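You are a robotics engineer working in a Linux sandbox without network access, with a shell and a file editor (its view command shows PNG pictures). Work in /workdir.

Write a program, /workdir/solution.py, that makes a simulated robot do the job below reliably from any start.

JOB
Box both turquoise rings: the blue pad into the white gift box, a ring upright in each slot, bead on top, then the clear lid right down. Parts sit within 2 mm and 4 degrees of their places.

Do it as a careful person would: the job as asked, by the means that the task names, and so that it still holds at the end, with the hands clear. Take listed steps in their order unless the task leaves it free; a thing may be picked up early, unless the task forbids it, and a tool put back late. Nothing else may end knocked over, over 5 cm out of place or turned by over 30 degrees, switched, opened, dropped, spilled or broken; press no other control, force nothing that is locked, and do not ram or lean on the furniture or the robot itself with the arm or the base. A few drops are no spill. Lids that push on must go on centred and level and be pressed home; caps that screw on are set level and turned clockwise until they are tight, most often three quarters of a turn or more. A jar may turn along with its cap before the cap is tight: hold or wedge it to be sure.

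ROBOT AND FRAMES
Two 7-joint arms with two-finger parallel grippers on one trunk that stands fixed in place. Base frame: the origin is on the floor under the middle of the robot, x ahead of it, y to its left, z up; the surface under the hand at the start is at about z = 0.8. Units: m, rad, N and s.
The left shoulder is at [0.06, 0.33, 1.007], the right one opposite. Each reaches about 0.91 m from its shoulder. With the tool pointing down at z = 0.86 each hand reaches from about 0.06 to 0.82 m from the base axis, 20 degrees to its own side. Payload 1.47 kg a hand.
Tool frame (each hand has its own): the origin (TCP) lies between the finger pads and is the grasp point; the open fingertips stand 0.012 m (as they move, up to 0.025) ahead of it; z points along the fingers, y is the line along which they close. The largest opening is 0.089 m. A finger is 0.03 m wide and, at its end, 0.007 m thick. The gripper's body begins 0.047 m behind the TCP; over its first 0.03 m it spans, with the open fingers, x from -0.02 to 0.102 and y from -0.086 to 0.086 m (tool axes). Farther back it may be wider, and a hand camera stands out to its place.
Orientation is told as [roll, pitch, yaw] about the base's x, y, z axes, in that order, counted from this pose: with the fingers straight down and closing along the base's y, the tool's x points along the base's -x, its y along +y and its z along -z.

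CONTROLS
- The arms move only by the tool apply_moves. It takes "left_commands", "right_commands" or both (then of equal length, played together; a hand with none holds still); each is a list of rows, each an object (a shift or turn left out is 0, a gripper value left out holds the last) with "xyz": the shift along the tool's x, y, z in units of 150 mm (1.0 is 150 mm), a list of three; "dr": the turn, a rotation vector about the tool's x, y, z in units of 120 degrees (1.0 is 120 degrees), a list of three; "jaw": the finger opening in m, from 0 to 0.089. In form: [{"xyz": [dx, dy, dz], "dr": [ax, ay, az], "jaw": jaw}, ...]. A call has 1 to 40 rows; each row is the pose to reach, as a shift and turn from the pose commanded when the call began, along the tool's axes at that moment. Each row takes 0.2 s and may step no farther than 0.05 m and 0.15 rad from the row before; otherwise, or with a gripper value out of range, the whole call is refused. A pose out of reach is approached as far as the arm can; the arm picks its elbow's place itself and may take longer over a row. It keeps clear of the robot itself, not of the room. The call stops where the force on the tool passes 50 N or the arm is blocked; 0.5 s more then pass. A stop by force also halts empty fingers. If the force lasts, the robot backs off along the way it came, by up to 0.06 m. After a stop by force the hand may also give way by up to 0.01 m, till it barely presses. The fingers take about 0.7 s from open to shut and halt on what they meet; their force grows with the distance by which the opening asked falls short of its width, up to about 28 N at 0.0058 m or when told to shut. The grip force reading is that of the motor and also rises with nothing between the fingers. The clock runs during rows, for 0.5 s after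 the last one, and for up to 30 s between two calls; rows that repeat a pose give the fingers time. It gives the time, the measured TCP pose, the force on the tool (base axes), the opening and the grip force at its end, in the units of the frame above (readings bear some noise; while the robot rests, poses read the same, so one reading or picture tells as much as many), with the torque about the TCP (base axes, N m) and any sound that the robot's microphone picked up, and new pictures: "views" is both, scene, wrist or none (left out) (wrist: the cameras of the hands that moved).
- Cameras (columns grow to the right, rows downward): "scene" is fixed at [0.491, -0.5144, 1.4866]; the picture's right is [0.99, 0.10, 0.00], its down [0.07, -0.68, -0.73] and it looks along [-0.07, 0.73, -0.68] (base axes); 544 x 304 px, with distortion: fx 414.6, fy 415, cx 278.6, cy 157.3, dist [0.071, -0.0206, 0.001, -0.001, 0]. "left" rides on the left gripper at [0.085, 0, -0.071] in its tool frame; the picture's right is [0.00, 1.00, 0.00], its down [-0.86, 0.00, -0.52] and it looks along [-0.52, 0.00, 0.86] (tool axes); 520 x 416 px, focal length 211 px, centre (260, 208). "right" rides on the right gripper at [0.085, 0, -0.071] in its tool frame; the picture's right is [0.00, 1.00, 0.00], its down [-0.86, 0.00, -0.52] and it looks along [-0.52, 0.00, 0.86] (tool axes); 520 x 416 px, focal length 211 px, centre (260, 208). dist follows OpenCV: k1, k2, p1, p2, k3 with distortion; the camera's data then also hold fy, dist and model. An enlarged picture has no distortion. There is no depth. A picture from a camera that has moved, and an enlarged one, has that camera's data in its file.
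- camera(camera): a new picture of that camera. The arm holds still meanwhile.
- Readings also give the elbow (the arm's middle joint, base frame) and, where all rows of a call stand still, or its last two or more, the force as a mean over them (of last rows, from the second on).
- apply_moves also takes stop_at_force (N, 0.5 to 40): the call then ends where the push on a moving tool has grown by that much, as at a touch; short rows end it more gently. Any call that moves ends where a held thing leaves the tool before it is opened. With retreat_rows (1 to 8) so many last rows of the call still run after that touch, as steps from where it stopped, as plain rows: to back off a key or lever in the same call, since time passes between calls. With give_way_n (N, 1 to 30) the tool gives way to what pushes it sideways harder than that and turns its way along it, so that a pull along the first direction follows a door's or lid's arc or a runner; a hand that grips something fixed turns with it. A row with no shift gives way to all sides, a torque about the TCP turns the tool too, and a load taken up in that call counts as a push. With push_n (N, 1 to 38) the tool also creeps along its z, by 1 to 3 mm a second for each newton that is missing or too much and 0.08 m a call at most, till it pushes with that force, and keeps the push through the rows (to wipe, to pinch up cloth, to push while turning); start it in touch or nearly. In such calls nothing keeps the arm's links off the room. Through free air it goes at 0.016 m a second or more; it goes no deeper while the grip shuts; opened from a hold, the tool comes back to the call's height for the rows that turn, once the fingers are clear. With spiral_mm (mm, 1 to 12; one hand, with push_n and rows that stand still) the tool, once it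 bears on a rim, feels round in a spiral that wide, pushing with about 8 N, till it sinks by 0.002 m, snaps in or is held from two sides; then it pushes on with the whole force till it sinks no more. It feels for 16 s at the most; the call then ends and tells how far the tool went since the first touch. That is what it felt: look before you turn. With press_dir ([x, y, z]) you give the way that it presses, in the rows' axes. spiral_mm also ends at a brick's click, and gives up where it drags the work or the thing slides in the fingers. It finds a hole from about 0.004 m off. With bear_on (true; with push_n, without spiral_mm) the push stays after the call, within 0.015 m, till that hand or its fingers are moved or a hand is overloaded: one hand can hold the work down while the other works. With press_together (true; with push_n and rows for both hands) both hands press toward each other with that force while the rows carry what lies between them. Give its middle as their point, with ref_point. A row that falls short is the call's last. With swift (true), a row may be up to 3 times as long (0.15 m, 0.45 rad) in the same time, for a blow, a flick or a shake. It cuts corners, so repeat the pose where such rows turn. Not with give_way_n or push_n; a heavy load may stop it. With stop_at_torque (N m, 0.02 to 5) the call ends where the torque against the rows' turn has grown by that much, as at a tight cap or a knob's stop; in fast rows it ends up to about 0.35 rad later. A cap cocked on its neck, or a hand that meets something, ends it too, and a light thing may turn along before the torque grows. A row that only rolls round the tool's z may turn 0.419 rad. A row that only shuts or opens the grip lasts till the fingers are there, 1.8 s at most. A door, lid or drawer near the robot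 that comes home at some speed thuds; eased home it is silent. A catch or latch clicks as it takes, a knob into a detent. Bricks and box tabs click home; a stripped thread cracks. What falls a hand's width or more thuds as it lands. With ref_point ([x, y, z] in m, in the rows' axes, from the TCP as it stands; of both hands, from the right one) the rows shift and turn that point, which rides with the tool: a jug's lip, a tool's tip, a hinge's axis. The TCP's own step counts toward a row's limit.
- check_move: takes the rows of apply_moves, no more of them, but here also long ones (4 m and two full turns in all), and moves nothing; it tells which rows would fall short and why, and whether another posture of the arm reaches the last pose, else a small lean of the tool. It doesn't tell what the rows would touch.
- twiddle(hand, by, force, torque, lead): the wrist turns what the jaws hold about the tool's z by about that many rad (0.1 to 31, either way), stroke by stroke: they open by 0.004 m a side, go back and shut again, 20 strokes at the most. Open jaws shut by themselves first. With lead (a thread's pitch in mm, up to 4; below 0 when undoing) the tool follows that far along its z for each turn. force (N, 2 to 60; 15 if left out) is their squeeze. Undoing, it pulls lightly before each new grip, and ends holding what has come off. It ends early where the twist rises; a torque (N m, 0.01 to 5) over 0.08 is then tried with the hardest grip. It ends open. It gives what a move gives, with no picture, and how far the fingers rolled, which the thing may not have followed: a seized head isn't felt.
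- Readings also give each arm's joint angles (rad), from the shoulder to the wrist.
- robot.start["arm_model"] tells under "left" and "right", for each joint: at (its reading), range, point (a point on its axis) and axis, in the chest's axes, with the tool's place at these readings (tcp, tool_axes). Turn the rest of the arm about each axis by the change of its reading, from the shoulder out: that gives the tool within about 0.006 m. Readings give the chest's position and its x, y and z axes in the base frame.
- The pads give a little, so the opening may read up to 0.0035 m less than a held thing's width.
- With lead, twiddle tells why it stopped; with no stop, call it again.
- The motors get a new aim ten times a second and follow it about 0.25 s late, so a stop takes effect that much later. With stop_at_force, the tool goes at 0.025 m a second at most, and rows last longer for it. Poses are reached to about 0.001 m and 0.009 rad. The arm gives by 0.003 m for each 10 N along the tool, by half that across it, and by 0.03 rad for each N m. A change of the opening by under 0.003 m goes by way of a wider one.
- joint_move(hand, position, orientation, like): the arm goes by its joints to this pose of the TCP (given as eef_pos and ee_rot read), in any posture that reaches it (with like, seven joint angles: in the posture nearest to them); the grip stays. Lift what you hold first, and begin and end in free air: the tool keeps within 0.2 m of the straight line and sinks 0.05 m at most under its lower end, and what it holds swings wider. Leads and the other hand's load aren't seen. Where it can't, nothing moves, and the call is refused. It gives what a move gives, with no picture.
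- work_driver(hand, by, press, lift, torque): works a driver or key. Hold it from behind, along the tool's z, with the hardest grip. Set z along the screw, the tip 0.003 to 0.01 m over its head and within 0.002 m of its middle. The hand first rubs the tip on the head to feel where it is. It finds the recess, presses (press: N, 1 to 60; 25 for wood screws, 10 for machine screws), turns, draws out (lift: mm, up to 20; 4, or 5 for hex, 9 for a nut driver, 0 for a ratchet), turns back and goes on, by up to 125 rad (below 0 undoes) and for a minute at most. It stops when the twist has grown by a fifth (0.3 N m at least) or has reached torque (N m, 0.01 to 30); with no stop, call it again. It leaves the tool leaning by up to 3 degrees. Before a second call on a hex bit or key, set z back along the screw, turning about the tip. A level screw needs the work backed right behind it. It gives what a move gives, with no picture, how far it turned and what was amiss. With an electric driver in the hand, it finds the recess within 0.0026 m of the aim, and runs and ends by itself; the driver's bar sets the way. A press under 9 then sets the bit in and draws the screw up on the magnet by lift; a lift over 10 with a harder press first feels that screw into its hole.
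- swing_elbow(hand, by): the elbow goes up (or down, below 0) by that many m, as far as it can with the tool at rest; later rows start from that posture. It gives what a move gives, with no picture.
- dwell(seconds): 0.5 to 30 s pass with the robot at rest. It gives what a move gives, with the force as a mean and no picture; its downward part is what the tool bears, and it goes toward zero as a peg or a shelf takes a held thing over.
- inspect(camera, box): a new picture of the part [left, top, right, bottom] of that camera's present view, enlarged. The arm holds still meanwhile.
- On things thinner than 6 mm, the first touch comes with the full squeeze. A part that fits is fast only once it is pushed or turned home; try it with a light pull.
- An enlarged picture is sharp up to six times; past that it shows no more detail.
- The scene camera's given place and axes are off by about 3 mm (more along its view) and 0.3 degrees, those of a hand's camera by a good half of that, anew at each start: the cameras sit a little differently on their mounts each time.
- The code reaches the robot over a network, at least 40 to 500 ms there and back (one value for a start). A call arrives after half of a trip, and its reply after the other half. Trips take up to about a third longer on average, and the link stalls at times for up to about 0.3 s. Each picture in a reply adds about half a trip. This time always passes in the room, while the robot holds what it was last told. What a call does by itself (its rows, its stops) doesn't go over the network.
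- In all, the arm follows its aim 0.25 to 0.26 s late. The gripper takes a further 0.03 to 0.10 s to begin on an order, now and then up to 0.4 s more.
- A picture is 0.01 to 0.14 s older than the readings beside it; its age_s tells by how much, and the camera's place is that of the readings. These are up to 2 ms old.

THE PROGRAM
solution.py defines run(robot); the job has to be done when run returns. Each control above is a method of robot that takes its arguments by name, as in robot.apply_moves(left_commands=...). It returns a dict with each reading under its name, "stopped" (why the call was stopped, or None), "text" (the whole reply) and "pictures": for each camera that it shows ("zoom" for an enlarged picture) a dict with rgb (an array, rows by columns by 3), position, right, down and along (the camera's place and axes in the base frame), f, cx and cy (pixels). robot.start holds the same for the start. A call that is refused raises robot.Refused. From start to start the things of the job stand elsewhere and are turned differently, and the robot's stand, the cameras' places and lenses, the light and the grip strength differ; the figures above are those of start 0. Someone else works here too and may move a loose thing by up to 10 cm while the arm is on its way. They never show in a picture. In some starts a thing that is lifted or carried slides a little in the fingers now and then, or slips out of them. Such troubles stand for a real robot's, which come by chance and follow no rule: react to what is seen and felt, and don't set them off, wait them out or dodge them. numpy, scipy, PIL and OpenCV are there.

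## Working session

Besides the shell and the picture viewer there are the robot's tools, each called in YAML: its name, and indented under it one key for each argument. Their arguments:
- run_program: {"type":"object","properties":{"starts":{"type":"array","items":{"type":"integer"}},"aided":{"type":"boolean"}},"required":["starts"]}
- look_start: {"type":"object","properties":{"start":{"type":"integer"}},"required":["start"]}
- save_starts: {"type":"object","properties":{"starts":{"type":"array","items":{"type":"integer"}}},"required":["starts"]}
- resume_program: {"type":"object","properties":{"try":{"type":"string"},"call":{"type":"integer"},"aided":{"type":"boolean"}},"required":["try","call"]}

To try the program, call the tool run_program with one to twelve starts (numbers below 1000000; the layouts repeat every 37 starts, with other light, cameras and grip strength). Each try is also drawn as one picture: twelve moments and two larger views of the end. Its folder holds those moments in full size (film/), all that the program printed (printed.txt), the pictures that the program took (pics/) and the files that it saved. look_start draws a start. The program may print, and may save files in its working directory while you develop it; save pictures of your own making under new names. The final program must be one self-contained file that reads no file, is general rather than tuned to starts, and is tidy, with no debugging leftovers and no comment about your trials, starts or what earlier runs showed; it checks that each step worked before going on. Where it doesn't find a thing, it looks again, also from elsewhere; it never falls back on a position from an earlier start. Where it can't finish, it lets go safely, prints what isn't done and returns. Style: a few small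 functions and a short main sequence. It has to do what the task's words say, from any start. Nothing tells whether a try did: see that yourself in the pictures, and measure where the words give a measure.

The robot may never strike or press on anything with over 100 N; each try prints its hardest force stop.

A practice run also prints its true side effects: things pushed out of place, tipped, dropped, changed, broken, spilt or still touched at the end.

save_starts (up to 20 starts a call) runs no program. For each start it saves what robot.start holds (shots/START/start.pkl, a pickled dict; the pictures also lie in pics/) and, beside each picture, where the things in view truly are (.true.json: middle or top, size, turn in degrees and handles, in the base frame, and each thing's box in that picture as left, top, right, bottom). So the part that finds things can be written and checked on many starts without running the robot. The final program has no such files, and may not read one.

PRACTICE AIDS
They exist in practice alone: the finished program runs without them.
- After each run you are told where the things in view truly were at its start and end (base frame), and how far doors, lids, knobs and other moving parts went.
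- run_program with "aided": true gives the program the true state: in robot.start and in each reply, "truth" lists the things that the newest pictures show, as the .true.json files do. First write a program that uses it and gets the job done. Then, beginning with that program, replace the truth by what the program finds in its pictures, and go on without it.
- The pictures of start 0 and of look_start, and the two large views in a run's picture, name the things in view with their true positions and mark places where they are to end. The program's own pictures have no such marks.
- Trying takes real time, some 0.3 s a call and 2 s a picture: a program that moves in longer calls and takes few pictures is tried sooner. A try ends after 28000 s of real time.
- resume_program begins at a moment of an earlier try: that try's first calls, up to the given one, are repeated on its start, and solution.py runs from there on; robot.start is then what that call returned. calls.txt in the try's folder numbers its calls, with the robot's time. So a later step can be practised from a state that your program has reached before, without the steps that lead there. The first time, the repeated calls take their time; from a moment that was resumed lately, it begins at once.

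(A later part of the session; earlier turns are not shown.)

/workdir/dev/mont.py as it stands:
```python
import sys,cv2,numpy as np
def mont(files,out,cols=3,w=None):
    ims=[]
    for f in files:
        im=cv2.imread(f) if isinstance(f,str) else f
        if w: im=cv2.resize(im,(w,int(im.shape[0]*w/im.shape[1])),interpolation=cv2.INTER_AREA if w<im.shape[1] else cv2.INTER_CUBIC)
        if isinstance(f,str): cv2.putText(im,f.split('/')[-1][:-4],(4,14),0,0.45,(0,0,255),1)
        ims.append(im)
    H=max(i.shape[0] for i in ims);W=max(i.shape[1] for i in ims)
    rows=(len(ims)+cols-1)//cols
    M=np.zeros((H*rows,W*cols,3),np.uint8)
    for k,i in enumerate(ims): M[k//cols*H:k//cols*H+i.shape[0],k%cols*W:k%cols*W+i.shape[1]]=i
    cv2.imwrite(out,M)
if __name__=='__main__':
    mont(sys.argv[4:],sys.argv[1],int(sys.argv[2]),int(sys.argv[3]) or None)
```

```bash
cd /workdir && sed -n 1,420p solution.py
```

```text
"""Box two rings: the pad into the gift box, a ring into each slot, the lid on top.

Lengths are in mm and angles in degrees; a pose is a 4 x 4 matrix in the base frame.
Every part is found by fitting its outline to pictures from the hand cameras.
"""
from collections import Counter, namedtuple
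from functools import cache
from heapq import heapify, heappop, heappush
from itertools import product

import cv2
import numpy as np
from numpy.linalg import inv, norm
from scipy.spatial.transform import Rotation

TABLE = 800.0


class Trouble(Exception):
    """A step did not work out; it can be tried again after a new look."""


# ---------------------------------------------------------------- poses

def shift(x=0.0, y=0.0, z=0.0):
    pose = np.eye(4)
    pose[:3, 3] = x, y, z
    return pose


def turn(x=0.0, y=0.0, z=0.0):
    """The turn by a rotation vector."""
    pose = np.eye(4)
    pose[:3, :3] = Rotation.from_rotvec([x, y, z], degrees=True).as_matrix()
    return pose


def turn_of(pose):
    return Rotation.from_matrix(pose[:3, :3]).as_rotvec(degrees=True)


def moved(pose, points):
    return np.asarray(points, float) @ pose[:3, :3].T + pose[:3, 3]


def unit(vectors):
    return vectors / np.maximum(norm(vectors, axis=-1, keepdims=True), 1e-9)


def heading(pose):
    return np.degrees(np.arctan2(pose[1, 0], pose[0, 0]))


def tilt(pose):
    return np.degrees(np.arccos(np.clip(pose[2, 2], -1, 1)))


def levelled(pose):
    return shift(*pose[:3, 3]) @ turn(z=heading(pose))


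def gap(a, b):
    """Distance and angle between two poses."""
    step = inv(a) @ b
    return norm(step[:3, 3]), norm(turn_of(step))


def alike(a, b, distance=5.0, angle=6.0):
    return all(np.less(gap(a, b), (distance, angle)))


# ---------------------------------------------------------------- shapes

def cuboid(x, y, z):
    """Lowest and highest corner, from three ranges; a number stands for plus and minus."""
    return np.array([(-r, r) if np.isscalar(r) else sorted(r) for r in (x, y, z)], float).T


def corners(solid):
    return np.array(list(product(*solid.T)))


def walls(inner, outer, top):
    ranges = [(inner, outer), (-inner, -outer)]
    return ([cuboid(r, outer, (0, top)) for r in ranges]
            + [cuboid(outer, r, (0, top)) for r in ranges])


def rectangle(x, y, z, y0=0.0):
    ends = [(x, y0 + y, z), (-x, y0 + y, z), (-x, y0 - y, z), (x, y0 - y, z)]
    return list(zip(ends, ends[1:] + ends[:1]))


def wireframe(x, y, top):
    posts = [((a, b, 0), (a, b, top)) for a in (x, -x) for b in (y, -y)]
    return rectangle(x, y, 0) + rectangle(x, y, top) + posts


def surface(solids, spacing=4.0):
    """Points spread over the faces of solids."""
    points = []
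    for solid in solids:
        grid = np.array(list(product(*(np.linspace(low, high, int((high - low) / spacing) + 2)
                                       for low, high in solid.T))))
        points.append(grid[((grid == solid[0]) | (grid == solid[1])).any(1)])
    return np.vstack(points)


def along_lines(lines, spacing):
    """Evenly spaced points on line segments, and the lines' directions there."""
    points, directions = [], []
    for start, end in np.array(lines, float):
        count = max(2, round(norm(end - start) / spacing))
        points += list(start + np.outer((np.arange(count) + 1) / (count + 1), end - start))
        directions += [unit(end - start)] * count
    return np.array(points), np.array(directions)


def hidden(points, eye, solids):
    """Which points cannot be seen from the eye because a solid is in between."""
    covered = np.zeros(len(points), bool)
    rays = eye - points + 1e-9
    for low, high in solids:
        a, b = (low + 0.2 - points) / rays, (high - 0.2 - points) / rays
        enter, leave = np.minimum(a, b).max(1), np.maximum(a, b).min(1)
        covered |= (enter < leave) & (leave > 0) & (enter < 1)
    return covered


class Block:
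    """A part with straight edges; its origin is the middle of its foot.

    It looks the same after a turn by `period`. A part that is carried may also stand `raised`
    above the table, in the box.
    """

    def __init__(self, solids, lines, cue, period, raised=None, clear=False):
        self.solids, self.cue, self.period = solids, cue, period
        self.raised, self.clear = raised, clear
        self.points, self.directions = along_lines(lines, 3.0)
        self.corners = np.vstack([corners(solid) for solid in solids])
        self.half, self.height = self.corners.max(0)[:2], self.corners[:, 2].max()
        self.middle = np.array([0, 0, self.height / 2])
        self.radius = norm(self.corners - self.middle, axis=1).max()
        self.skin = surface([cuboid(*self.half + 0.3, (0, self.height + 0.3))])
        rims, _ = along_lines(wireframe(*self.half, self.height), self.radius / 4)
        self.rims = rims - self.middle
        self.outward = np.sign(self.rims) * np.isclose(abs(self.rims), abs(self.rims).max(0))

    def turned_like(self, pose, other):
        """Of the poses that look like this one, the one turned least from another."""
        twins = [pose @ turn(z=yaw) for yaw in range(0, 360, self.period)]
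        return min(twins, key=lambda pose: gap(pose, other)[1])

    def outline(self, eye, view):
        """Edge points and directions seen from the eye, by the colour cue that shows them."""
        seen = ~hidden(self.points, eye, self.solids)
        return [("colour", self.points[seen], self.directions[seen])]


def support(normals, half, power):
    """The points of a rounded cushion at which it has these outward normals."""
    dual = power / (power - 1)
    size = np.abs(normals * half) + 1e-9
    scale = (size ** dual).sum(-1, keepdims=True) ** (1 / power)
    return half * np.sign(normals) * size ** (dual - 1) / scale


class Ring:
    """The origin is the middle of the band, y goes through the hole, z points at the bead."""

    band_radius, wire = 9.2, 0.95
    bead, bead_half, bead_power = np.array([0, 0, 12.8]), np.array([7.45, 5.5, 2.6]), 2.8
    solids = [cuboid(9.8, 1.5, 9.8), cuboid(7.5, 5.5, (9.8, 16))]
    skin = surface(solids)
    middle, radius, clear = np.array([0, 0, 3.0]), 15.0, False

    def band(self, count):
        """Points on the middle line of the band, its directions and its half section there.

        The band is a coil of wire, three turns wide at the foot and four toward the bead.
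        """
        angle = np.linspace(-140, 140, count)
        fourth = np.sign(angle) * (abs(angle) > 85)
        sin, cos = np.sin(np.radians(angle)), np.cos(np.radians(angle))
        line = -np.c_[self.band_radius * sin, self.wire * (fourth / 2 - angle / 360),
                      self.band_radius * cos]
        half = self.wire * np.c_[np.full(count, 0.6), (3 + abs(fourth)) / 2]
        return line, np.c_[-cos, np.zeros(count), sin], half

    def outline(self, eye, view):
        sight = unit(eye - self.bead)
        first = unit(np.cross(sight, [0.3, 0.5, 0.8]))
        angle = np.linspace(0, 2 * np.pi, 40, endpoint=False)[:, None]
        normals = np.cos(angle) * first + np.sin(angle) * np.cross(sight, first)
        bead = self.bead + support(normals, self.bead_half, self.bead_power)
        line, directions, half = self.band(36)
        across = unit(np.cross(directions, eye - line))
        section = support(np.c_[(across * unit(line)).sum(1), across[:, 1]], half, 3.0)
        edge = section[:, :1] * unit(line) + section[:, 1:] * [0, 1, 0]
        band, directions = np.vstack([line + edge, line - edge]), np.vstack([directions] * 2)
        if abs(sight[1]) < 0.5:    # seen edge-on, the band shows its ends too
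            end = unit(np.cross([0, 1, 0], eye)) * (self.band_radius + self.wire / 2)
            ends = [side * end + (0, y, 0) for side in (1, -1) for y in np.linspace(-1, 1, 5)]
            band, directions = np.vstack([band, ends]), np.vstack([directions, [(0, 1, 0)] * 10])
        seen = ~hidden(band, eye, [cuboid(7.8, 5.8, (9.5, 15.5))])
        return [("turquoise", bead, np.cross(sight, normals)),
                ("colour", band[seen], directions[seen])]


def fingertip(opening):
    """How far the fingertips stand ahead of the TCP; the fingers swing on links."""
    return np.sqrt(55.0 ** 2 - (opening / 2 - 9.0) ** 2) - 29.9


def finger_solids(opening):
    tip, solids = fingertip(opening), []
    for side in (1, -1):
        face = side * opening / 2
        solids += [cuboid(15.5, (face, face + 7 * side), (tip - 40, tip)),
                   cuboid(15.5, (face, face + 14 * side), (tip - 60, tip - 15))]
    return solids


class Fingers:
    """The outline of a hand's own fingers, by which its camera is calibrated."""

    clear = False

    def outline(self, eye, view):
        tip, lines = fingertip(view.opening) - 0.9, []
        for side in (1, -1):
            face, plate, back = side * (view.opening / 2 + np.array([0, 2.5, 6.93]))
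            lines += [((15.85, plate, tip - 1.1), (15.85, back, tip - 1.1)),
                      ((15.85, back, tip - 1.1), (15.85, back, tip - 13)),
                      ((-14.45, face, tip - 4), (-14.45, face, tip - 33))]
            if view.opening > 40:
                lines += [((12, face, tip), (-12, face, tip))]
        return [("colour", *along_lines(lines, 1.0))]


PAD_SLOT, HOLDER_SLOT = 10.45, 20.9    # from the part's middle, along its y
SLOT_DEPTH, BOX_FLOOR, BOX_SHOULDER, BOX_RIM = 11.0, 3.8, 11.8, 18.4


def slot_lines(y, top):
    return rectangle(10.55, 2.45, top, y) + rectangle(10.55, 2.45, top, -y)


PAD = Block([cuboid(22.2, 22.2, (0, 19.4))],
            wireframe(22.2, 22.2, 19.4) + slot_lines(PAD_SLOT, 19.4), "navy", 180, BOX_FLOOR)
HOLDER = Block([cuboid(18.8, 41.6, (0, 17.8))],
               wireframe(18.8, 41.6, 17.8) + slot_lines(HOLDER_SLOT, 17.8), "brown", 180)
BOX = Block([cuboid(28.8, 28.8, (0, BOX_FLOOR))] + walls(22.8, 28.8, BOX_SHOULDER)
            + walls(22.8, 25.4, BOX_RIM),
            wireframe(28.8, 28.8, BOX_SHOULDER) + rectangle(25.4, 25.4, BOX_RIM)
            + rectangle(22.8, 22.8, BOX_RIM), "blue", 90)
LID = Block([cuboid(28.8, 28.8, (0, 34.6))],
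            wireframe(28.8, 28.8, 34.6), "haze", 90, BOX_SHOULDER, clear=True)
RING = Ring()


# ---------------------------------------------------------------- pictures and fits

def turquoise(rgb):
    red, green, blue = np.moveaxis(rgb, -1, 0)
    return (np.minimum(green, blue) - red) / (green + 20)


def blue(rgb):
    return np.log((rgb[..., 2] + 10) / (rgb[..., 0] + 10))


def navy(rgb):
    shade = rgb[..., 1] / np.percentile(rgb[..., 1], 85)
    return np.clip(3 - 5 * shade, 0, 1) * np.clip(blue(rgb) + 0.2, 0, 0.4)


CUES = {
    "colour": lambda rgb: rgb,
    "turquoise": lambda rgb: 200 * np.clip(turquoise(rgb), -0.1, 0.3),
    "blue": blue,
    "navy": navy,
    "haze": lambda rgb: blue(rgb) + 0.1 * np.log(270 - rgb[..., 0]),
    "brown": lambda rgb: np.log((rgb[..., 0] + 10) / (rgb[..., 1] + 10)),
}


def sample(image, pixels):
    """The image's values at sub-pixel places, given as rows x columns x 2."""
    return cv2.remap(image, pixels.astype(np.float32), None, cv2.INTER_LINEAR,
                     borderMode=cv2.BORDER_REPLICATE)


class View:
    """A picture from a hand camera, with the poses of that camera and hand."""

    def __init__(self, picture, camera, tool, opening):
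        self.rgb = cv2.GaussianBlur(picture["rgb"].astype(np.float32), (0, 0), 0.9)
        self.camera, self.tool, self.opening = camera, tool, opening
        self.eye, self.focal = camera[:3, 3], picture["f"]
        self.centre = np.array([picture["cx"], picture["cy"]]) - 0.5
        self.covers = [(tool, finger_solids(opening) + [cuboid(22, 50, (-130, -40))])]
        self.cues = {}

    def cue(self, name):
        if name not in self.cues:
            self.cues[name] = CUES[name](self.rgb)
        return self.cues[name]

    def project(self, points):
        local = (points - self.eye) @ self.camera[:3, :3]
        return local[..., :2] / local[..., 2:] * self.focal + self.centre

    def ray(self, pixel):
        return unit(self.camera[:3, :3] @ np.r_[(pixel - self.centre) / self.focal, 1])

    def at_height(self, pixel, z):
        ray = self.ray(pixel)
        return self.eye + ray * (z - self.eye[2]) / ray[2]

    def scale(self, point):
        """Pixels per mm at a point."""
        return self.focal / ((point - self.eye) @ self.camera[:3, 2])

    def normals(self, points, directions):
        along = unit(self.project(points + 0.1 * directions) - self.project(points))
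        return np.stack([-along[..., 1], along[..., 0]], -1)

    def shows(self, points, covers=(), clear=False):
        """Which points lie in the picture with nothing known in front, nor behind a clear part."""
        pixels = self.project(points)
        seen = ((pixels > 3) & (pixels < np.array(self.rgb.shape[1::-1]) - 4)).all(1)
        seen &= (points - self.eye) @ self.camera[:3, 2] > 0
        points = 2 * points - self.eye if clear else points
        for pose, solids in covers:
            back = inv(pose)
            seen &= ~hidden(moved(back, points), moved(back, self.eye), solids)
        return seen

    def tint(self, shape, covers, width):
        """A block's colour cue, blurred by so many pixels; unknown where others show through."""
        cue = cv2.GaussianBlur(self.cue(shape.cue), (0, 0), 0.5 * width)
        for pose, solids in covers if shape.clear else ():
            points = moved(pose, np.vstack([corners(solid) for solid in solids]))
            if (self.scale(points) > 0).all():
                hull = cv2.convexHull(self.project(points).astype(np.int32))
                cv2.fillConvexPoly(cue, hull, np.nan)
        return cue

    def edges(self, cue, pixels, normals, reach):
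        """Offsets along the normals to the best edges within reach, and their strengths."""
        steps = np.arange(-reach - 1, reach + 1.01, 0.5)
        line = pixels[:, None] + steps[:, None] * normals[:, None]
        aside = 2 * normals[:, None, ::-1] * [1, -1]
        profile = sum(np.atleast_3d(sample(self.cue(cue), line + k * aside)) for k in (-1, 0, 1))
        slope, steps = norm(profile[:, 2:] - profile[:, :-2], axis=2) / 3, steps[1:-1]
        before, at, after = slope[:, :-2], slope[:, 1:-1], slope[:, 2:]
        peaks = at * (at >= before) * (at >= after)
        top = np.argmax(peaks * np.exp(-(steps[1:-1] / reach) ** 2), 1)
        before, at, after, peak = (a[np.arange(len(top)), top] for a in (before, at, after, peaks))
        fine = 0.25 * (before - after) / np.minimum(before - 2 * at + after, -1e-6)
        return steps[1:-1][top] + np.clip(fine, -0.5, 0.5), peak


Fit = namedtuple("Fit", "pose quality")    # quality: the share of the outline that lies on edges
SPREAD = 350.0    # how far from the others a part may lie


def best(fits):
    return max(fits, key=lambda fit: fit.quality, default=Fit(None, 0.0))


def edge_errors(shape, pose, view, covers, reach):
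    """Per outline point: mm to the nearest edge, its weight, glare, and slopes by the pose."""
    scale, rows = view.scale(pose[:3, 3]), []
    for cue, local, directions in shape.outline(moved(inv(pose), view.eye), view):
        seen = view.shows(moved(pose, local), view.covers + covers, shape.clear)
        if not seen.any():
            continue
        local, points = local[seen], moved(pose, local[seen])
        pixels = view.project(points)
        normals = view.normals(points, directions[seen] @ pose[:3, :3].T)
        offsets, strengths = view.edges(cue, pixels, normals, max(2.0, reach * scale))
        by_shift = np.stack([((view.project(points + 0.01 * axis) - pixels) * normals).sum(1)
                             for axis in pose[:3, :3].T], 1) / (0.01 * scale)
        by_turn = np.radians(np.cross(local, by_shift))
        weights = np.clip(strengths / 3 - 0.3, 0, 1)
        glare = (sample(view.rgb, pixels[None])[0].min(1) > 248) & (weights <= 0.2)
        rows.append(np.c_[offsets / scale, weights, glare, by_shift, by_turn])
    return np.vstack(rows or [np.zeros((0, 9))])


def refine(shape, guess, views, spread, covers=(), reaches=(1.5, 1.0, 0.7, 0.5, 0.5)):
    """The pose near a guess that lays the outline on the pictures' edges.

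    spread tells how far the guess may be off along and about its own x, y and z.
    """
    pose, trust = guess, np.diag(0.3 / np.square(spread))
    for reach in np.repeat(reaches, 2):
        rows = np.vstack([edge_errors(shape, pose, view, list(covers), reach) for view in views])
        if len(rows) < 15:
            return Fit(guess, 0.0)
        (errors, weights, glare), slopes = rows[:, :3].T, rows[:, 3:]
        weighted = slopes.T * weights / (1 + (3 * errors / reach) ** 2)
        drift = inv(guess) @ pose
        pull = weighted @ errors - trust @ np.r_[drift[:3, 3], turn_of(drift)]
        step = np.linalg.solve(weighted @ slopes + trust, pull)
        pose = pose @ shift(*step[:3]) @ turn(*step[3:])
    on_edge = (weights > 0.2) & (np.abs(errors) < 0.35)
    return Fit(pose, np.average(on_edge, weights=1 - 0.6 * glare))


def silhouette(shape, pose, view):
    """Points round a block's outer contour in a view, and their directions."""
    points = moved(pose, shape.corners)
    hull = points[cv2.convexHull(view.project(points).astype(np.float32), returnPoints=False)[:, 0]]
    return along_lines(list(zip(hull, np.roll(hull, -1, 0))), 4.0)
```

run_program:
  starts: [751,752,753,754,755,756,757,758,759,760,761,762]

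```text
start 751: the program ran to its end; ended at 323 s after 228 calls; force stops 0; side effects: none; picture: runs/049_start751/film.png
truly, at the start (base frame, m): gift box middle [0.677, -0.067, 0.809], turned -6.0 degrees; slotted pad middle [0.715, 0.028, 0.81], turned 39.0 degrees; turquoise ring middle [0.524, -0.077, 0.813], turned 176.0 degrees; turquoise ring middle [0.58, 0.044, 0.813], turned -152.0 degrees; clear lid middle [0.645, -0.2, 0.817], turned -147.0 degrees; ring holder middle [0.57, -0.017, 0.809], turned -90.0 degrees; side nippers middle [0.576, -0.394, 0.806], turned 92.0 degrees; side nippers handle middle [0.614, -0.399, 0.806], turned to 25.0 degrees (shut 25.0, open 0.0); lamp shade middle [0.717, -0.493, 1.149], turned to 0.0 degrees (shut -40.0, open 40.0); drying cloth middle [0.651, 0.253, 0.801]
truly, at the end (base frame, m): gift box middle [0.677, -0.066, 0.809], turned -6.0 degrees; slotted pad middle [0.676, -0.065, 0.814], turned 84.0 degrees; turquoise ring middle [0.687, -0.066, 0.826], turned 82.0 degrees; turquoise ring middle [0.666, -0.064, 0.826], turned -96.0 degrees; clear lid middle [0.676, -0.066, 0.829], turned 84.0 degrees; side nippers middle [0.576, -0.394, 0.806], turned 92.0 degrees; side nippers handle middle [0.614, -0.399, 0.806], turned to 25.0 degrees (shut 25.0, open 0.0); drying cloth middle [0.651, 0.253, 0.801]; lamp shade middle [0.717, -0.493, 1.149], turned to 0.0 degrees (shut -40.0, open 40.0); ring holder middle [0.57, -0.017, 0.809], turned -90.0 degrees
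truly, parts that move: side nippers handle turns from 25 (shut) to 0 (open) degrees: 25 at the start, 25 to 25 on the way, 25 at the end; lamp shade turns from -40 (shut) to 40 (open) degrees: 0 at the start, 0 to 0 on the way, 0 at the end; round-nose pliers handle turns from 18 (shut) to 0 (open) degrees: 18.3 at the start, 18.3 to 18.3 on the way, 18.3 at the end
Both rings are boxed.

start 752: the program ran to its end; ended at 317 s after 230 calls; force stops 0; side effects: none; picture: runs/049_start752/film.png
truly, at the start (base frame, m): gift box middle [0.647, -0.109, 0.809], turned 6.0 degrees; slotted pad middle [0.679, -0.02, 0.81], turned -136.0 degrees; turquoise ring middle [0.553, -0.121, 0.813], turned -159.0 degrees; turquoise ring middle [0.628, 0.035, 0.813], turned -11.0 degrees; clear lid middle [0.647, -0.24, 0.817], turned -39.0 degrees; side nippers middle [0.526, -0.444, 0.806], turned 92.0 degrees; side nippers handle middle [0.564, -0.449, 0.806], turned to 25.0 degrees (shut 25.0, open 0.0); lamp shade middle [0.667, -0.543, 1.149], turned to 0.0 degrees (shut -40.0, open 40.0); ring holder middle [0.52, -0.067, 0.809], turned -90.0 degrees; round-nose pliers handle middle [0.724, -0.45, 0.806], turned to 18.3 degrees (shut 18.0, open 0.0); round-nose pliers middle [0.754, -0.424, 0.805], turned -32.0 degrees; drying cloth middle [0.601, 0.203, 0.801]; crimping pliers middle [0.598, -0.638, 0.805], turned 10.0 degrees; flat-nose pliers middle [0.739, -0.532, 0.805], turned -6.0 degrees
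truly, at the end (base frame, m): gift box middle [0.648, -0.106, 0.809], turned 5.0 degrees; slotted pad middle [0.648, -0.106, 0.814], turned -84.0 degrees; turquoise ring middle [0.658, -0.106, 0.826], turned -84.0 degrees; turquoise ring middle [0.638, -0.108, 0.826], turned -84.0 degrees; clear lid middle [0.648, -0.106, 0.829], turned 5.0 degrees; side nippers middle [0.526, -0.444, 0.806], turned 92.0 degrees; side nippers handle middle [0.564, -0.449, 0.806], turned to 25.0 degrees (shut 25.0, open 0.0); drying cloth middle [0.601, 0.203, 0.801]; ring holder middle [0.52, -0.067, 0.809], turned -90.0 degrees; lamp shade middle [0.667, -0.543, 1.149], turned to 0.0 degrees (shut -40.0, open 40.0)
truly, parts that move: side nippers handle turns from 25 (shut) to 0 (open) degrees: 25 at the start, 25 to 25 on the way, 25 at the end; lamp shade turns from -40 (shut) to 40 (open) degrees: 0 at the start, 0 to 0 on the way, 0 at the end; round-nose pliers handle turns from 18 (shut) to 0 (open) degrees: 18.3 at the start, 18.3 to 18.3 on the way, 18.3 at the end
Both rings are boxed.

start 753: the program ran to its end; ended at 412 s after 268 calls; force stops 0; side effects: none; picture: runs/049_start753/film.png
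truly, at the start (base frame, m): gift box middle [0.711, -0.082, 0.809], turned -120.0 degrees; slotted pad middle [0.559, 0.072, 0.81], turned 56.0 degrees; turquoise ring middle [0.575, -0.076, 0.813], turned -79.0 degrees; turquoise ring middle [0.697, 0.099, 0.813], turned -76.0 degrees; clear lid middle [0.736, -0.17, 0.817], turned -177.0 degrees; ring holder middle [0.57, -0.017, 0.809], turned -90.0 degrees; drying cloth middle [0.651, 0.253, 0.801]; side nippers middle [0.576, -0.394, 0.806], turned 92.0 degrees; side nippers handle middle [0.614, -0.399, 0.806], turned to 25.0 degrees (shut 25.0, open 0.0); lamp shade middle [0.717, -0.493, 1.149], turned to 0.0 degrees (shut -40.0, open 40.0)
truly, at the end (base frame, m): gift box middle [0.711, -0.082, 0.809], turned -120.0 degrees; slotted pad middle [0.711, -0.083, 0.814], turned -30.0 degrees; turquoise ring middle [0.706, -0.092, 0.826], turned -30.0 degrees; turquoise ring middle [0.716, -0.074, 0.826], turned -30.0 degrees; clear lid middle [0.711, -0.082, 0.829], turned -120.0 degrees; side nippers middle [0.576, -0.394, 0.806], turned 92.0 degrees; side nippers handle middle [0.614, -0.399, 0.806], turned to 25.0 degrees (shut 25.0, open 0.0); drying cloth middle [0.651, 0.253, 0.801]; lamp shade middle [0.717, -0.493, 1.149], turned to 0.0 degrees (shut -40.0, open 40.0); ring holder middle [0.57, -0.017, 0.809], turned -90.0 degrees
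truly, parts that move: side nippers handle turns from 25 (shut) to 0 (open) degrees: 25 at the start, 25 to 25 on the way, 25 at the end; lamp shade turns from -40 (shut) to 40 (open) degrees: 0 at the start, 0 to 0 on the way, 0 at the end; round-nose pliers handle turns from 18 (shut) to 0 (open) degrees: 18.3 at the start, 18.3 to 18.3 on the way, 18.3 at the end
Both rings are boxed.

start 754: the program ran to its end; ended at 348 s after 233 calls; force stops 0; side effects: none; picture: runs/049_start754/film.png
truly, at the start (base frame, m): gift box middle [0.668, -0.074, 0.809], turned 151.0 degrees; slotted pad middle [0.558, 0.047, 0.81], turned 114.0 degrees; turquoise ring middle [0.544, -0.137, 0.813], turned -15.0 degrees; turquoise ring middle [0.61, -0.14, 0.813], turned 120.0 degrees; clear lid middle [0.583, -0.254, 0.817], turned -160.0 degrees; ring holder middle [0.52, -0.067, 0.809], turned -90.0 degrees; side nippers middle [0.526, -0.444, 0.806], turned 92.0 degrees; drying cloth middle [0.601, 0.203, 0.801]; side nippers handle middle [0.564, -0.449, 0.806], turned to 25.0 degrees (shut 25.0, open 0.0); lamp shade middle [0.667, -0.543, 1.149], turned to 0.0 degrees (shut -40.0, open 40.0)
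truly, at the end (base frame, m): gift box middle [0.668, -0.074, 0.809], turned 151.0 degrees; slotted pad middle [0.667, -0.073, 0.814], turned 61.0 degrees; turquoise ring middle [0.659, -0.068, 0.826], turned -119.0 degrees; turquoise ring middle [0.677, -0.078, 0.826], turned 61.0 degrees; clear lid middle [0.668, -0.074, 0.829], turned 151.0 degrees; side nippers middle [0.526, -0.444, 0.806], turned 92.0 degrees; side nippers handle middle [0.564, -0.449, 0.806], turned to 25.0 degrees (shut 25.0, open 0.0); drying cloth middle [0.601, 0.203, 0.801]; ring holder middle [0.52, -0.067, 0.809], turned -90.0 degrees; lamp shade middle [0.667, -0.543, 1.149], turned to 0.0 degrees (shut -40.0, open 40.0)
truly, parts that move: side nippers handle turns from 25 (shut) to 0 (open) degrees: 25 at the start, 25 to 25 on the way, 25 at the end; lamp shade turns from -40 (shut) to 40 (open) degrees: 0 at the start, 0 to 0 on the way, 0 at the end; round-nose pliers handle turns from 18 (shut) to 0 (open) degrees: 18.3 at the start, 18.3 to 18.3 on the way, 18.3 at the end
Both rings are boxed.

start 755: the program ran to its end; ended at 413 s after 284 calls; force stops 0; side effects: none; picture: runs/049_start755/film.png
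truly, at the start (base frame, m): gift box middle [0.542, 0.032, 0.809], turned -88.0 degrees; slotted pad middle [0.45, 0.03, 0.81], turned 156.0 degrees; turquoise ring middle [0.449, -0.135, 0.813], turned 67.0 degrees; turquoise ring middle [0.673, -0.124, 0.813], turned 66.0 degrees; clear lid middle [0.671, -0.211, 0.817], turned -168.0 degrees; side nippers middle [0.476, -0.444, 0.806], turned 92.0 degrees; ring holder middle [0.47, -0.067, 0.809], turned -90.0 degrees; side nippers handle middle [0.514, -0.449, 0.806], turned to 25.0 degrees (shut 25.0, open 0.0); lamp shade middle [0.617, -0.543, 1.149], turned to 0.0 degrees (shut -40.0, open 40.0); drying cloth middle [0.551, 0.203, 0.801]; round-nose pliers handle middle [0.674, -0.45, 0.806], turned to 18.3 degrees (shut 18.0, open 0.0); round-nose pliers middle [0.704, -0.424, 0.805], turned -32.0 degrees
truly, at the end (base frame, m): gift box middle [0.543, 0.032, 0.809], turned -89.0 degrees; slotted pad middle [0.543, 0.032, 0.814], turned 91.0 degrees; turquoise ring middle [0.554, 0.032, 0.826], turned 90.0 degrees; turquoise ring middle [0.533, 0.031, 0.826], turned 91.0 degrees; clear lid middle [0.543, 0.032, 0.829], turned -179.0 degrees; side nippers middle [0.476, -0.444, 0.806], turned 92.0 degrees; side nippers handle middle [0.514, -0.449, 0.806], turned to 25.0 degrees (shut 25.0, open 0.0); drying cloth middle [0.551, 0.203, 0.801]; ring holder middle [0.47, -0.067, 0.809], turned -90.0 degrees; lamp shade middle [0.617, -0.543, 1.149], turned to 0.0 degrees (shut -40.0, open 40.0); round-nose pliers handle middle [0.674, -0.45, 0.806], turned to 18.3 degrees (shut 18.0, open 0.0); round-nose pliers middle [0.704, -0.424, 0.805], turned -32.0 degrees
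truly, parts that move: side nippers handle turns from 25 (shut) to 0 (open) degrees: 25 at the start, 25 to 25 on the way, 25 at the end; lamp shade turns from -40 (shut) to 40 (open) degrees: 0 at the start, 0 to 0 on the way, 0 at the end; round-nose pliers handle turns from 18 (shut) to 0 (open) degrees: 18.3 at the start, 18.3 to 18.3 on the way, 18.3 at the end
Trouble: the lid has slipped out of the fingers
Both rings are boxed.

start 756: the program ran to its end; ended at 1043 s after 603 calls; force stops 0; side effects: none; picture: runs/049_start756/film.png
truly, at the start (base frame, m): gift box middle [0.678, -0.055, 0.809], turned 30.0 degrees; slotted pad middle [0.571, 0.071, 0.81], turned -105.0 degrees; turquoise ring middle [0.5, 0.11, 0.813], turned 132.0 degrees; turquoise ring middle [0.754, -0.038, 0.813], turned 7.0 degrees; clear lid middle [0.673, -0.198, 0.817], turned 112.0 degrees; ring holder middle [0.57, -0.017, 0.809], turned -90.0 degrees; drying cloth middle [0.651, 0.253, 0.801]
truly, at the end (base frame, m): gift box middle [0.687, -0.114, 0.809], turned 29.0 degrees; slotted pad middle [0.688, -0.114, 0.814], turned -61.0 degrees; turquoise ring middle [0.679, -0.119, 0.826], turned 118.0 degrees; turquoise ring middle [0.697, -0.109, 0.826], turned 118.0 degrees; clear lid middle [0.687, -0.114, 0.829], turned 29.0 degrees; side nippers middle [0.576, -0.394, 0.806], turned 92.0 degrees; side nippers handle middle [0.614, -0.399, 0.806], turned to 25.0 degrees (shut 25.0, open 0.0); drying cloth middle [0.651, 0.253, 0.801]; lamp shade middle [0.717, -0.493, 1.149], turned to 0.0 degrees (shut -40.0, open 40.0); ring holder middle [0.568, -0.012, 0.809], turned -95.0 degrees
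truly, parts that move: side nippers handle turns from 25 (shut) to 0 (open) degrees: 25 at the start, 25 to 25 on the way, 25 at the end; round-nose pliers handle turns from 18 (shut) to 0 (open) degrees: 18.3 at the start, 18.3 to 18.3 on the way, 18.3 at the end; lamp shade turns from -40 (shut) to 40 (open) degrees: 0 at the start, 0 to 0 on the way, 0 at the end
Trouble: the first ring has slipped out of the fingers
Both rings are boxed.

start 757: the program ran to its end; ended at 304 s after 214 calls; force stops 0; side effects: none; picture: runs/049_start757/film.png
truly, at the start (base frame, m): gift box middle [0.679, 0.048, 0.809], turned 36.0 degrees; slotted pad middle [0.499, 0.089, 0.81], turned 123.0 degrees; turquoise ring middle [0.513, -0.049, 0.82], turned -84.0 degrees; turquoise ring middle [0.587, 0.094, 0.813], turned -48.0 degrees; clear lid middle [0.637, -0.137, 0.817], turned -167.0 degrees; ring holder middle [0.534, -0.047, 0.809], turned -84.0 degrees; drying cloth middle [0.551, 0.253, 0.801]; side nippers middle [0.477, -0.394, 0.806], turned 92.0 degrees; side nippers handle middle [0.514, -0.399, 0.806], turned to 25.0 degrees (shut 25.0, open 0.0)
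truly, at the end (base frame, m): gift box middle [0.678, 0.047, 0.809], turned 35.0 degrees; slotted pad middle [0.678, 0.048, 0.814], turned 125.0 degrees; turquoise ring middle [0.67, 0.041, 0.826], turned -56.0 degrees; turquoise ring middle [0.686, 0.054, 0.826], turned -55.0 degrees; clear lid middle [0.678, 0.048, 0.829], turned 125.0 degrees; side nippers middle [0.477, -0.394, 0.806], turned 92.0 degrees; side nippers handle middle [0.514, -0.399, 0.806], turned to 25.0 degrees (shut 25.0, open 0.0); drying cloth middle [0.551, 0.253, 0.801]; ring holder middle [0.534, -0.047, 0.809], turned -84.0 degrees; round-nose pliers handle middle [0.674, -0.399, 0.806], turned to 18.3 degrees (shut 18.0, open 0.0); crimping pliers middle [0.548, -0.588, 0.805], turned 10.0 degrees; round-nose pliers middle [0.704, -0.374, 0.805], turned -32.0 degrees; flat-nose pliers middle [0.689, -0.482, 0.805], turned -6.0 degrees; crimping pliers handle middle [0.547, -0.617, 0.805], turned to 15.8 degrees (shut 16.0, open 0.0)
truly, parts that move: side nippers handle turns from 25 (shut) to 0 (open) degrees: 25 at the start, 25 to 25 on the way, 25 at the end; round-nose pliers handle turns from 18 (shut) to 0 (open) degrees: 18.3 at the start, 18.3 to 18.3 on the way, 18.3 at the end; crimping pliers handle turns from 16 (shut) to 0 (open) degrees: 15.8 at the start, 15.8 to 15.8 on the way, 15.8 at the end
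Both rings are boxed.

start 758: the program ran to its end; ended at 344 s after 213 calls; force stops 0; side effects: none; picture: runs/049_start758/film.png
truly, at the start (base frame, m): gift box middle [0.708, 0.042, 0.809], turned -170.0 degrees; slotted pad middle [0.596, 0.113, 0.81], turned -93.0 degrees; turquoise ring middle [0.471, -0.189, 0.813], turned 68.0 degrees; turquoise ring middle [0.617, -0.06, 0.813], turned -4.0 degrees; clear lid middle [0.626, -0.162, 0.817], turned 169.0 degrees; ring holder middle [0.52, -0.017, 0.809], turned -90.0 degrees; drying cloth middle [0.601, 0.253, 0.801]; side nippers middle [0.527, -0.394, 0.806], turned 92.0 degrees; side nippers handle middle [0.564, -0.399, 0.806], turned to 25.0 degrees (shut 25.0, open 0.0)
truly, at the end (base frame, m): gift box middle [0.71, 0.042, 0.809], turned -170.0 degrees; slotted pad middle [0.71, 0.042, 0.814], turned 10.0 degrees; turquoise ring middle [0.711, 0.031, 0.826], turned -170.0 degrees; turquoise ring middle [0.708, 0.052, 0.826], turned 10.0 degrees; clear lid middle [0.71, 0.042, 0.829], turned -80.0 degrees; side nippers middle [0.527, -0.394, 0.806], turned 92.0 degrees; side nippers handle middle [0.564, -0.399, 0.806], turned to 25.0 degrees (shut 25.0, open 0.0); drying cloth middle [0.601, 0.253, 0.801]; lamp shade middle [0.667, -0.493, 1.149], turned to 0.0 degrees (shut -40.0, open 40.0); ring holder middle [0.52, -0.017, 0.809], turned -90.0 degrees; crimping pliers middle [0.598, -0.588, 0.805], turned 10.0 degrees
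truly, parts that move: side nippers handle turns from 25 (shut) to 0 (open) degrees: 25 at the start, 25 to 25 on the way, 25 at the end; round-nose pliers handle turns from 18 (shut) to 0 (open) degrees: 18.3 at the start, 18.3 to 18.3 on the way, 18.3 at the end; lamp shade turns from -40 (shut) to 40 (open) degrees: 0 at the start, 0 to 0 on the way, 0 at the end
Both rings are boxed.

start 759: the program ran to its end; ended at 676 s after 465 calls; force stops 0; side effects: none; picture: runs/049_start759/film.png
truly, at the start (base frame, m): gift box middle [0.66, -0.107, 0.809], turned 44.0 degrees; slotted pad middle [0.571, 0.051, 0.81], turned 135.0 degrees; turquoise ring middle [0.501, -0.237, 0.813], turned 115.0 degrees; turquoise ring middle [0.528, -0.081, 0.813], turned -141.0 degrees; clear lid middle [0.481, -0.155, 0.817], turned 62.0 degrees; ring holder middle [0.47, -0.067, 0.809], turned -90.0 degrees; drying cloth middle [0.551, 0.203, 0.801]; lamp shade middle [0.617, -0.543, 1.149], turned to 0.0 degrees (shut -40.0, open 40.0); side nippers middle [0.476, -0.444, 0.806], turned 92.0 degrees; side nippers handle middle [0.514, -0.449, 0.806], turned to 25.0 degrees (shut 25.0, open 0.0)
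truly, at the end (base frame, m): gift box middle [0.658, -0.104, 0.809], turned 43.0 degrees; slotted pad middle [0.658, -0.103, 0.814], turned 133.0 degrees; turquoise ring middle [0.665, -0.096, 0.826], turned 133.0 degrees; turquoise ring middle [0.65, -0.111, 0.826], turned 134.0 degrees; clear lid middle [0.658, -0.104, 0.829], turned 133.0 degrees; side nippers middle [0.476, -0.444, 0.806], turned 92.0 degrees; side nippers handle middle [0.514, -0.449, 0.806], turned to 25.0 degrees (shut 25.0, open 0.0); drying cloth middle [0.551, 0.203, 0.801]; ring holder middle [0.468, -0.066, 0.809], turned -94.0 degrees; lamp shade middle [0.617, -0.543, 1.149], turned to 0.0 degrees (shut -40.0, open 40.0); round-nose pliers handle middle [0.674, -0.45, 0.806], turned to 18.3 degrees (shut 18.0, open 0.0); round-nose pliers middle [0.704, -0.424, 0.805], turned -32.0 degrees
truly, parts that move: lamp shade turns from -40 (shut) to 40 (open) degrees: 0 at the start, 0 to 0 on the way, 0 at the end; side nippers handle turns from 25 (shut) to 0 (open) degrees: 25 at the start, 25 to 25 on the way, 25 at the end; round-nose pliers handle turns from 18 (shut) to 0 (open) degrees: 18.3 at the start, 18.3 to 18.3 on the way, 18.3 at the end
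Trouble: the first ring has slipped out of the fingers
Trouble: the first ring would not go into its place
Both rings are boxed.

start 760: the program ran to its end; ended at 402 s after 249 calls; force stops 0; side effects: none; picture: runs/049_start760/film.png
truly, at the start (base frame, m): gift box middle [0.657, 0.023, 0.809], turned 68.0 degrees; slotted pad middle [0.705, 0.142, 0.81], turned 96.0 degrees; turquoise ring middle [0.448, 0.04, 0.813], turned -157.0 degrees; turquoise ring middle [0.521, 0.115, 0.813], turned 123.0 degrees; clear lid middle [0.54, -0.091, 0.817], turned 169.0 degrees; ring holder middle [0.52, 0.033, 0.809], turned -90.0 degrees; drying cloth middle [0.601, 0.303, 0.801]; side nippers middle [0.526, -0.344, 0.806], turned 92.0 degrees; side nippers handle middle [0.564, -0.349, 0.806], turned to 25.0 degrees (shut 25.0, open 0.0); lamp shade middle [0.667, -0.443, 1.149], turned to 0.0 degrees (shut -40.0, open 40.0)
truly, at the end (base frame, m): gift box middle [0.659, 0.022, 0.809], turned 66.0 degrees; slotted pad middle [0.659, 0.023, 0.814], turned 156.0 degrees; turquoise ring middle [0.656, 0.013, 0.826], turned -24.0 degrees; turquoise ring middle [0.664, 0.032, 0.826], turned 156.0 degrees; clear lid middle [0.66, 0.022, 0.829], turned -114.0 degrees; side nippers middle [0.526, -0.344, 0.806], turned 92.0 degrees; side nippers handle middle [0.564, -0.349, 0.806], turned to 25.0 degrees (shut 25.0, open 0.0); drying cloth middle [0.601, 0.303, 0.801]; lamp shade middle [0.667, -0.443, 1.149], turned to 0.0 degrees (shut -40.0, open 40.0); ring holder middle [0.52, 0.033, 0.809], turned -90.0 degrees; crimping pliers middle [0.598, -0.538, 0.805], turned 10.0 degrees; crimping pliers handle middle [0.596,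 -0.568, 0.805], turned to 15.8 degrees (shut 16.0, open 0.0); round-nose pliers handle middle [0.724, -0.35, 0.806], turned to 18.3 degrees (shut 18.0, open 0.0)
truly, parts that move: side nippers handle turns from 25 (shut) to 0 (open) degrees: 25 at the start, 25 to 25 on the way, 25 at the end; lamp shade turns from -40 (shut) to 40 (open) degrees: 0 at the start, 0 to 0 on the way, 0 at the end; round-nose pliers handle turns from 18 (shut) to 0 (open) degrees: 18.3 at the start, 18.3 to 18.3 on the way, 18.3 at the end; crimping pliers handle turns from 16 (shut) to 0 (open) degrees: 15.8 at the start, 15.8 to 15.8 on the way, 15.8 at the end
Both rings are boxed.

start 761: the program ran to its end; ended at 375 s after 253 calls; force stops 0; side effects: none; picture: runs/049_start761/film.png
truly, at the start (base frame, m): gift box middle [0.664, 0.007, 0.809], turned -119.0 degrees; slotted pad middle [0.519, 0.103, 0.81], turned -56.0 degrees; turquoise ring middle [0.43, 0.061, 0.813], turned -57.0 degrees; turquoise ring middle [0.448, -0.078, 0.813], turned -135.0 degrees; clear lid middle [0.559, -0.074, 0.817], turned -94.0 degrees; ring holder middle [0.47, -0.017, 0.809], turned -90.0 degrees; drying cloth middle [0.551, 0.253, 0.801]; side nippers middle [0.476, -0.394, 0.806], turned 92.0 degrees; side nippers handle middle [0.514, -0.399, 0.806], turned to 25.0 degrees (shut 25.0, open 0.0); round-nose pliers middle [0.704, -0.374, 0.805], turned -32.0 degrees; round-nose pliers handle middle [0.674, -0.4, 0.806], turned to 18.3 degrees (shut 18.0, open 0.0); buffing block middle [0.796, -0.114, 0.824]; wooden block middle [0.806, -0.124, 0.808], turned -86.0 degrees; silver wire spool middle [0.811, -0.272, 0.828], turned -90.0 degrees
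truly, at the end (base frame, m): gift box middle [0.664, 0.007, 0.809], turned -118.0 degrees; slotted pad middle [0.664, 0.007, 0.814], turned -28.0 degrees; turquoise ring middle [0.658, -0.002, 0.826], turned -28.0 degrees; turquoise ring middle [0.669, 0.016, 0.826], turned -28.0 degrees; clear lid middle [0.664, 0.006, 0.829], turned -28.0 degrees; side nippers middle [0.476, -0.394, 0.806], turned 92.0 degrees; side nippers handle middle [0.514, -0.399, 0.806], turned to 25.0 degrees (shut 25.0, open 0.0); drying cloth middle [0.551, 0.253, 0.801]; ring holder middle [0.47, -0.017, 0.809], turned -90.0 degrees; round-nose pliers handle middle [0.674, -0.4, 0.806], turned to 18.3 degrees (shut 18.0, open 0.0); round-nose pliers middle [0.704, -0.374, 0.805], turned -32.0 degrees; flat-nose pliers middle [0.689, -0.482, 0.805], turned -6.0 degrees; crimping pliers handle middle [0.546, -0.618, 0.805], turned to 15.8 degrees (shut 16.0, open 0.0)
truly, parts that move: side nippers handle turns from 25 (shut) to 0 (open) degrees: 25 at the start, 25 to 25 on the way, 25 at the end; round-nose pliers handle turns from 18 (shut) to 0 (open) degrees: 18.3 at the start, 18.3 to 18.3 on the way, 18.3 at the end; crimping pliers handle turns from 16 (shut) to 0 (open) degrees: 15.8 at the start, 15.8 to 15.8 on the way, 15.8 at the end
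Both rings are boxed.

start 762: the program ran to its end; ended at 713 s after 483 calls; force stops 0; side effects: none; picture: runs/049_start762/film.png
truly, at the start (base frame, m): gift box middle [0.676, 0.061, 0.809], turned 27.0 degrees; slotted pad middle [0.566, 0.106, 0.81], turned 40.0 degrees; turquoise ring middle [0.458, 0.037, 0.813], turned 65.0 degrees; turquoise ring middle [0.631, 0.019, 0.804], turned -177.0 degrees; clear lid middle [0.449, -0.091, 0.817], turned -64.0 degrees; drying cloth middle [0.551, 0.253, 0.801]; ring holder middle [0.552, -0.064, 0.809], turned -75.0 degrees; side nippers middle [0.476, -0.394, 0.806], turned 92.0 degrees
truly, at the end (base frame, m): gift box middle [0.674, 0.058, 0.809], turned 28.0 degrees; slotted pad middle [0.674, 0.058, 0.814], turned -62.0 degrees; turquoise ring middle [0.665, 0.052, 0.826], turned 119.0 degrees; turquoise ring middle [0.684, 0.062, 0.826], turned -62.0 degrees; clear lid middle [0.674, 0.058, 0.829], turned 28.0 degrees; side nippers middle [0.476, -0.394, 0.806], turned 92.0 degrees; side nippers handle middle [0.514, -0.399, 0.806], turned to 25.0 degrees (shut 25.0, open 0.0); drying cloth middle [0.551, 0.253, 0.801]; ring holder middle [0.551, -0.064, 0.809], turned -74.0 degrees; round-nose pliers handle middle [0.674, -0.4, 0.806], turned to 18.3 degrees (shut 18.0, open 0.0); crimping pliers middle [0.548, -0.588, 0.805], turned 10.0 degrees; round-nose pliers middle [0.704, -0.374, 0.805], turned -32.0 degrees; flat-nose pliers middle [0.689, -0.482, 0.805], turned -6.0 degrees; crimping pliers handle middle [0.546, -0.618, 0.805], turned to 15.8 degrees (shut 16.0, open 0.0)
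truly, parts that move: side nippers handle turns from 25 (shut) to 0 (open) degrees: 25 at the start, 25 to 25 on the way, 25 at the end; round-nose pliers handle turns from 18 (shut) to 0 (open) degrees: 18.3 at the start, 18.3 to 18.3 on the way, 18.3 at the end; crimping pliers handle turns from 16 (shut) to 0 (open) degrees: 15.8 at the start, 15.8 to 15.8 on the way, 15.8 at the end
Trouble: the pad has slipped out of the fingers
Trouble: the first ring would not go into its place
Both rings are boxed.
```

```bash
cd /workdir && f=""; for s in 751 752 753 754 755 756 757 758 759 760 761 762; do f="$f $(ls runs/049_start$s/pics/*zoom*.png | sort -V | tail -1)"; done; python3 dev/mont.py view/a.png 4 330 $f; ls runs/049_start756 runs/049_start756/film; cat runs/049_start756/printed.txt; ls runs/049_start756/pics | wc -l; head -30 runs/049_start756/calls.txt | cut -c1-200
```

```text
runs/049_start756:
calls.txt
film
film.png
pics
printed.txt
solution.py

runs/049_start756/film:
00_0s.png
01_39s.png
02_75s.png
03_118s.png
04_171s.png
05_236s.png
06_369s.png
07_513s.png
08_666s.png
09_779s.png
10_913s.png
11_1043s.png
Trouble: the first ring has slipped out of the fingers
Both rings are boxed.
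198
1 1.0 s swing_elbow
2 3.6 s apply_moves
3 4.9 s swing_elbow
4 6.4 s apply_moves
5 7.5 s swing_elbow
6 10.1 s apply_moves
7 11.2 s swing_elbow
8 13.2 s apply_moves
9 13.6 s inspect
10 15.7 s apply_moves
11 16.0 s inspect
12 17.3 s swing_elbow
13 18.9 s apply_moves
14 20.0 s swing_elbow
15 20.3 s camera
16 20.8 s inspect
17 21.6 s inspect
18 22.5 s inspect
19 23.2 s inspect
20 23.7 s inspect
21 24.5 s inspect
22 25.1 s inspect
23 25.8 s inspect
24 26.6 s inspect
25 27.2 s inspect
26 27.7 s inspect
27 29.1 s swing_elbow
28 32.3 s apply_moves
29 33.5 s swing_elbow
30 33.8 s inspect
```

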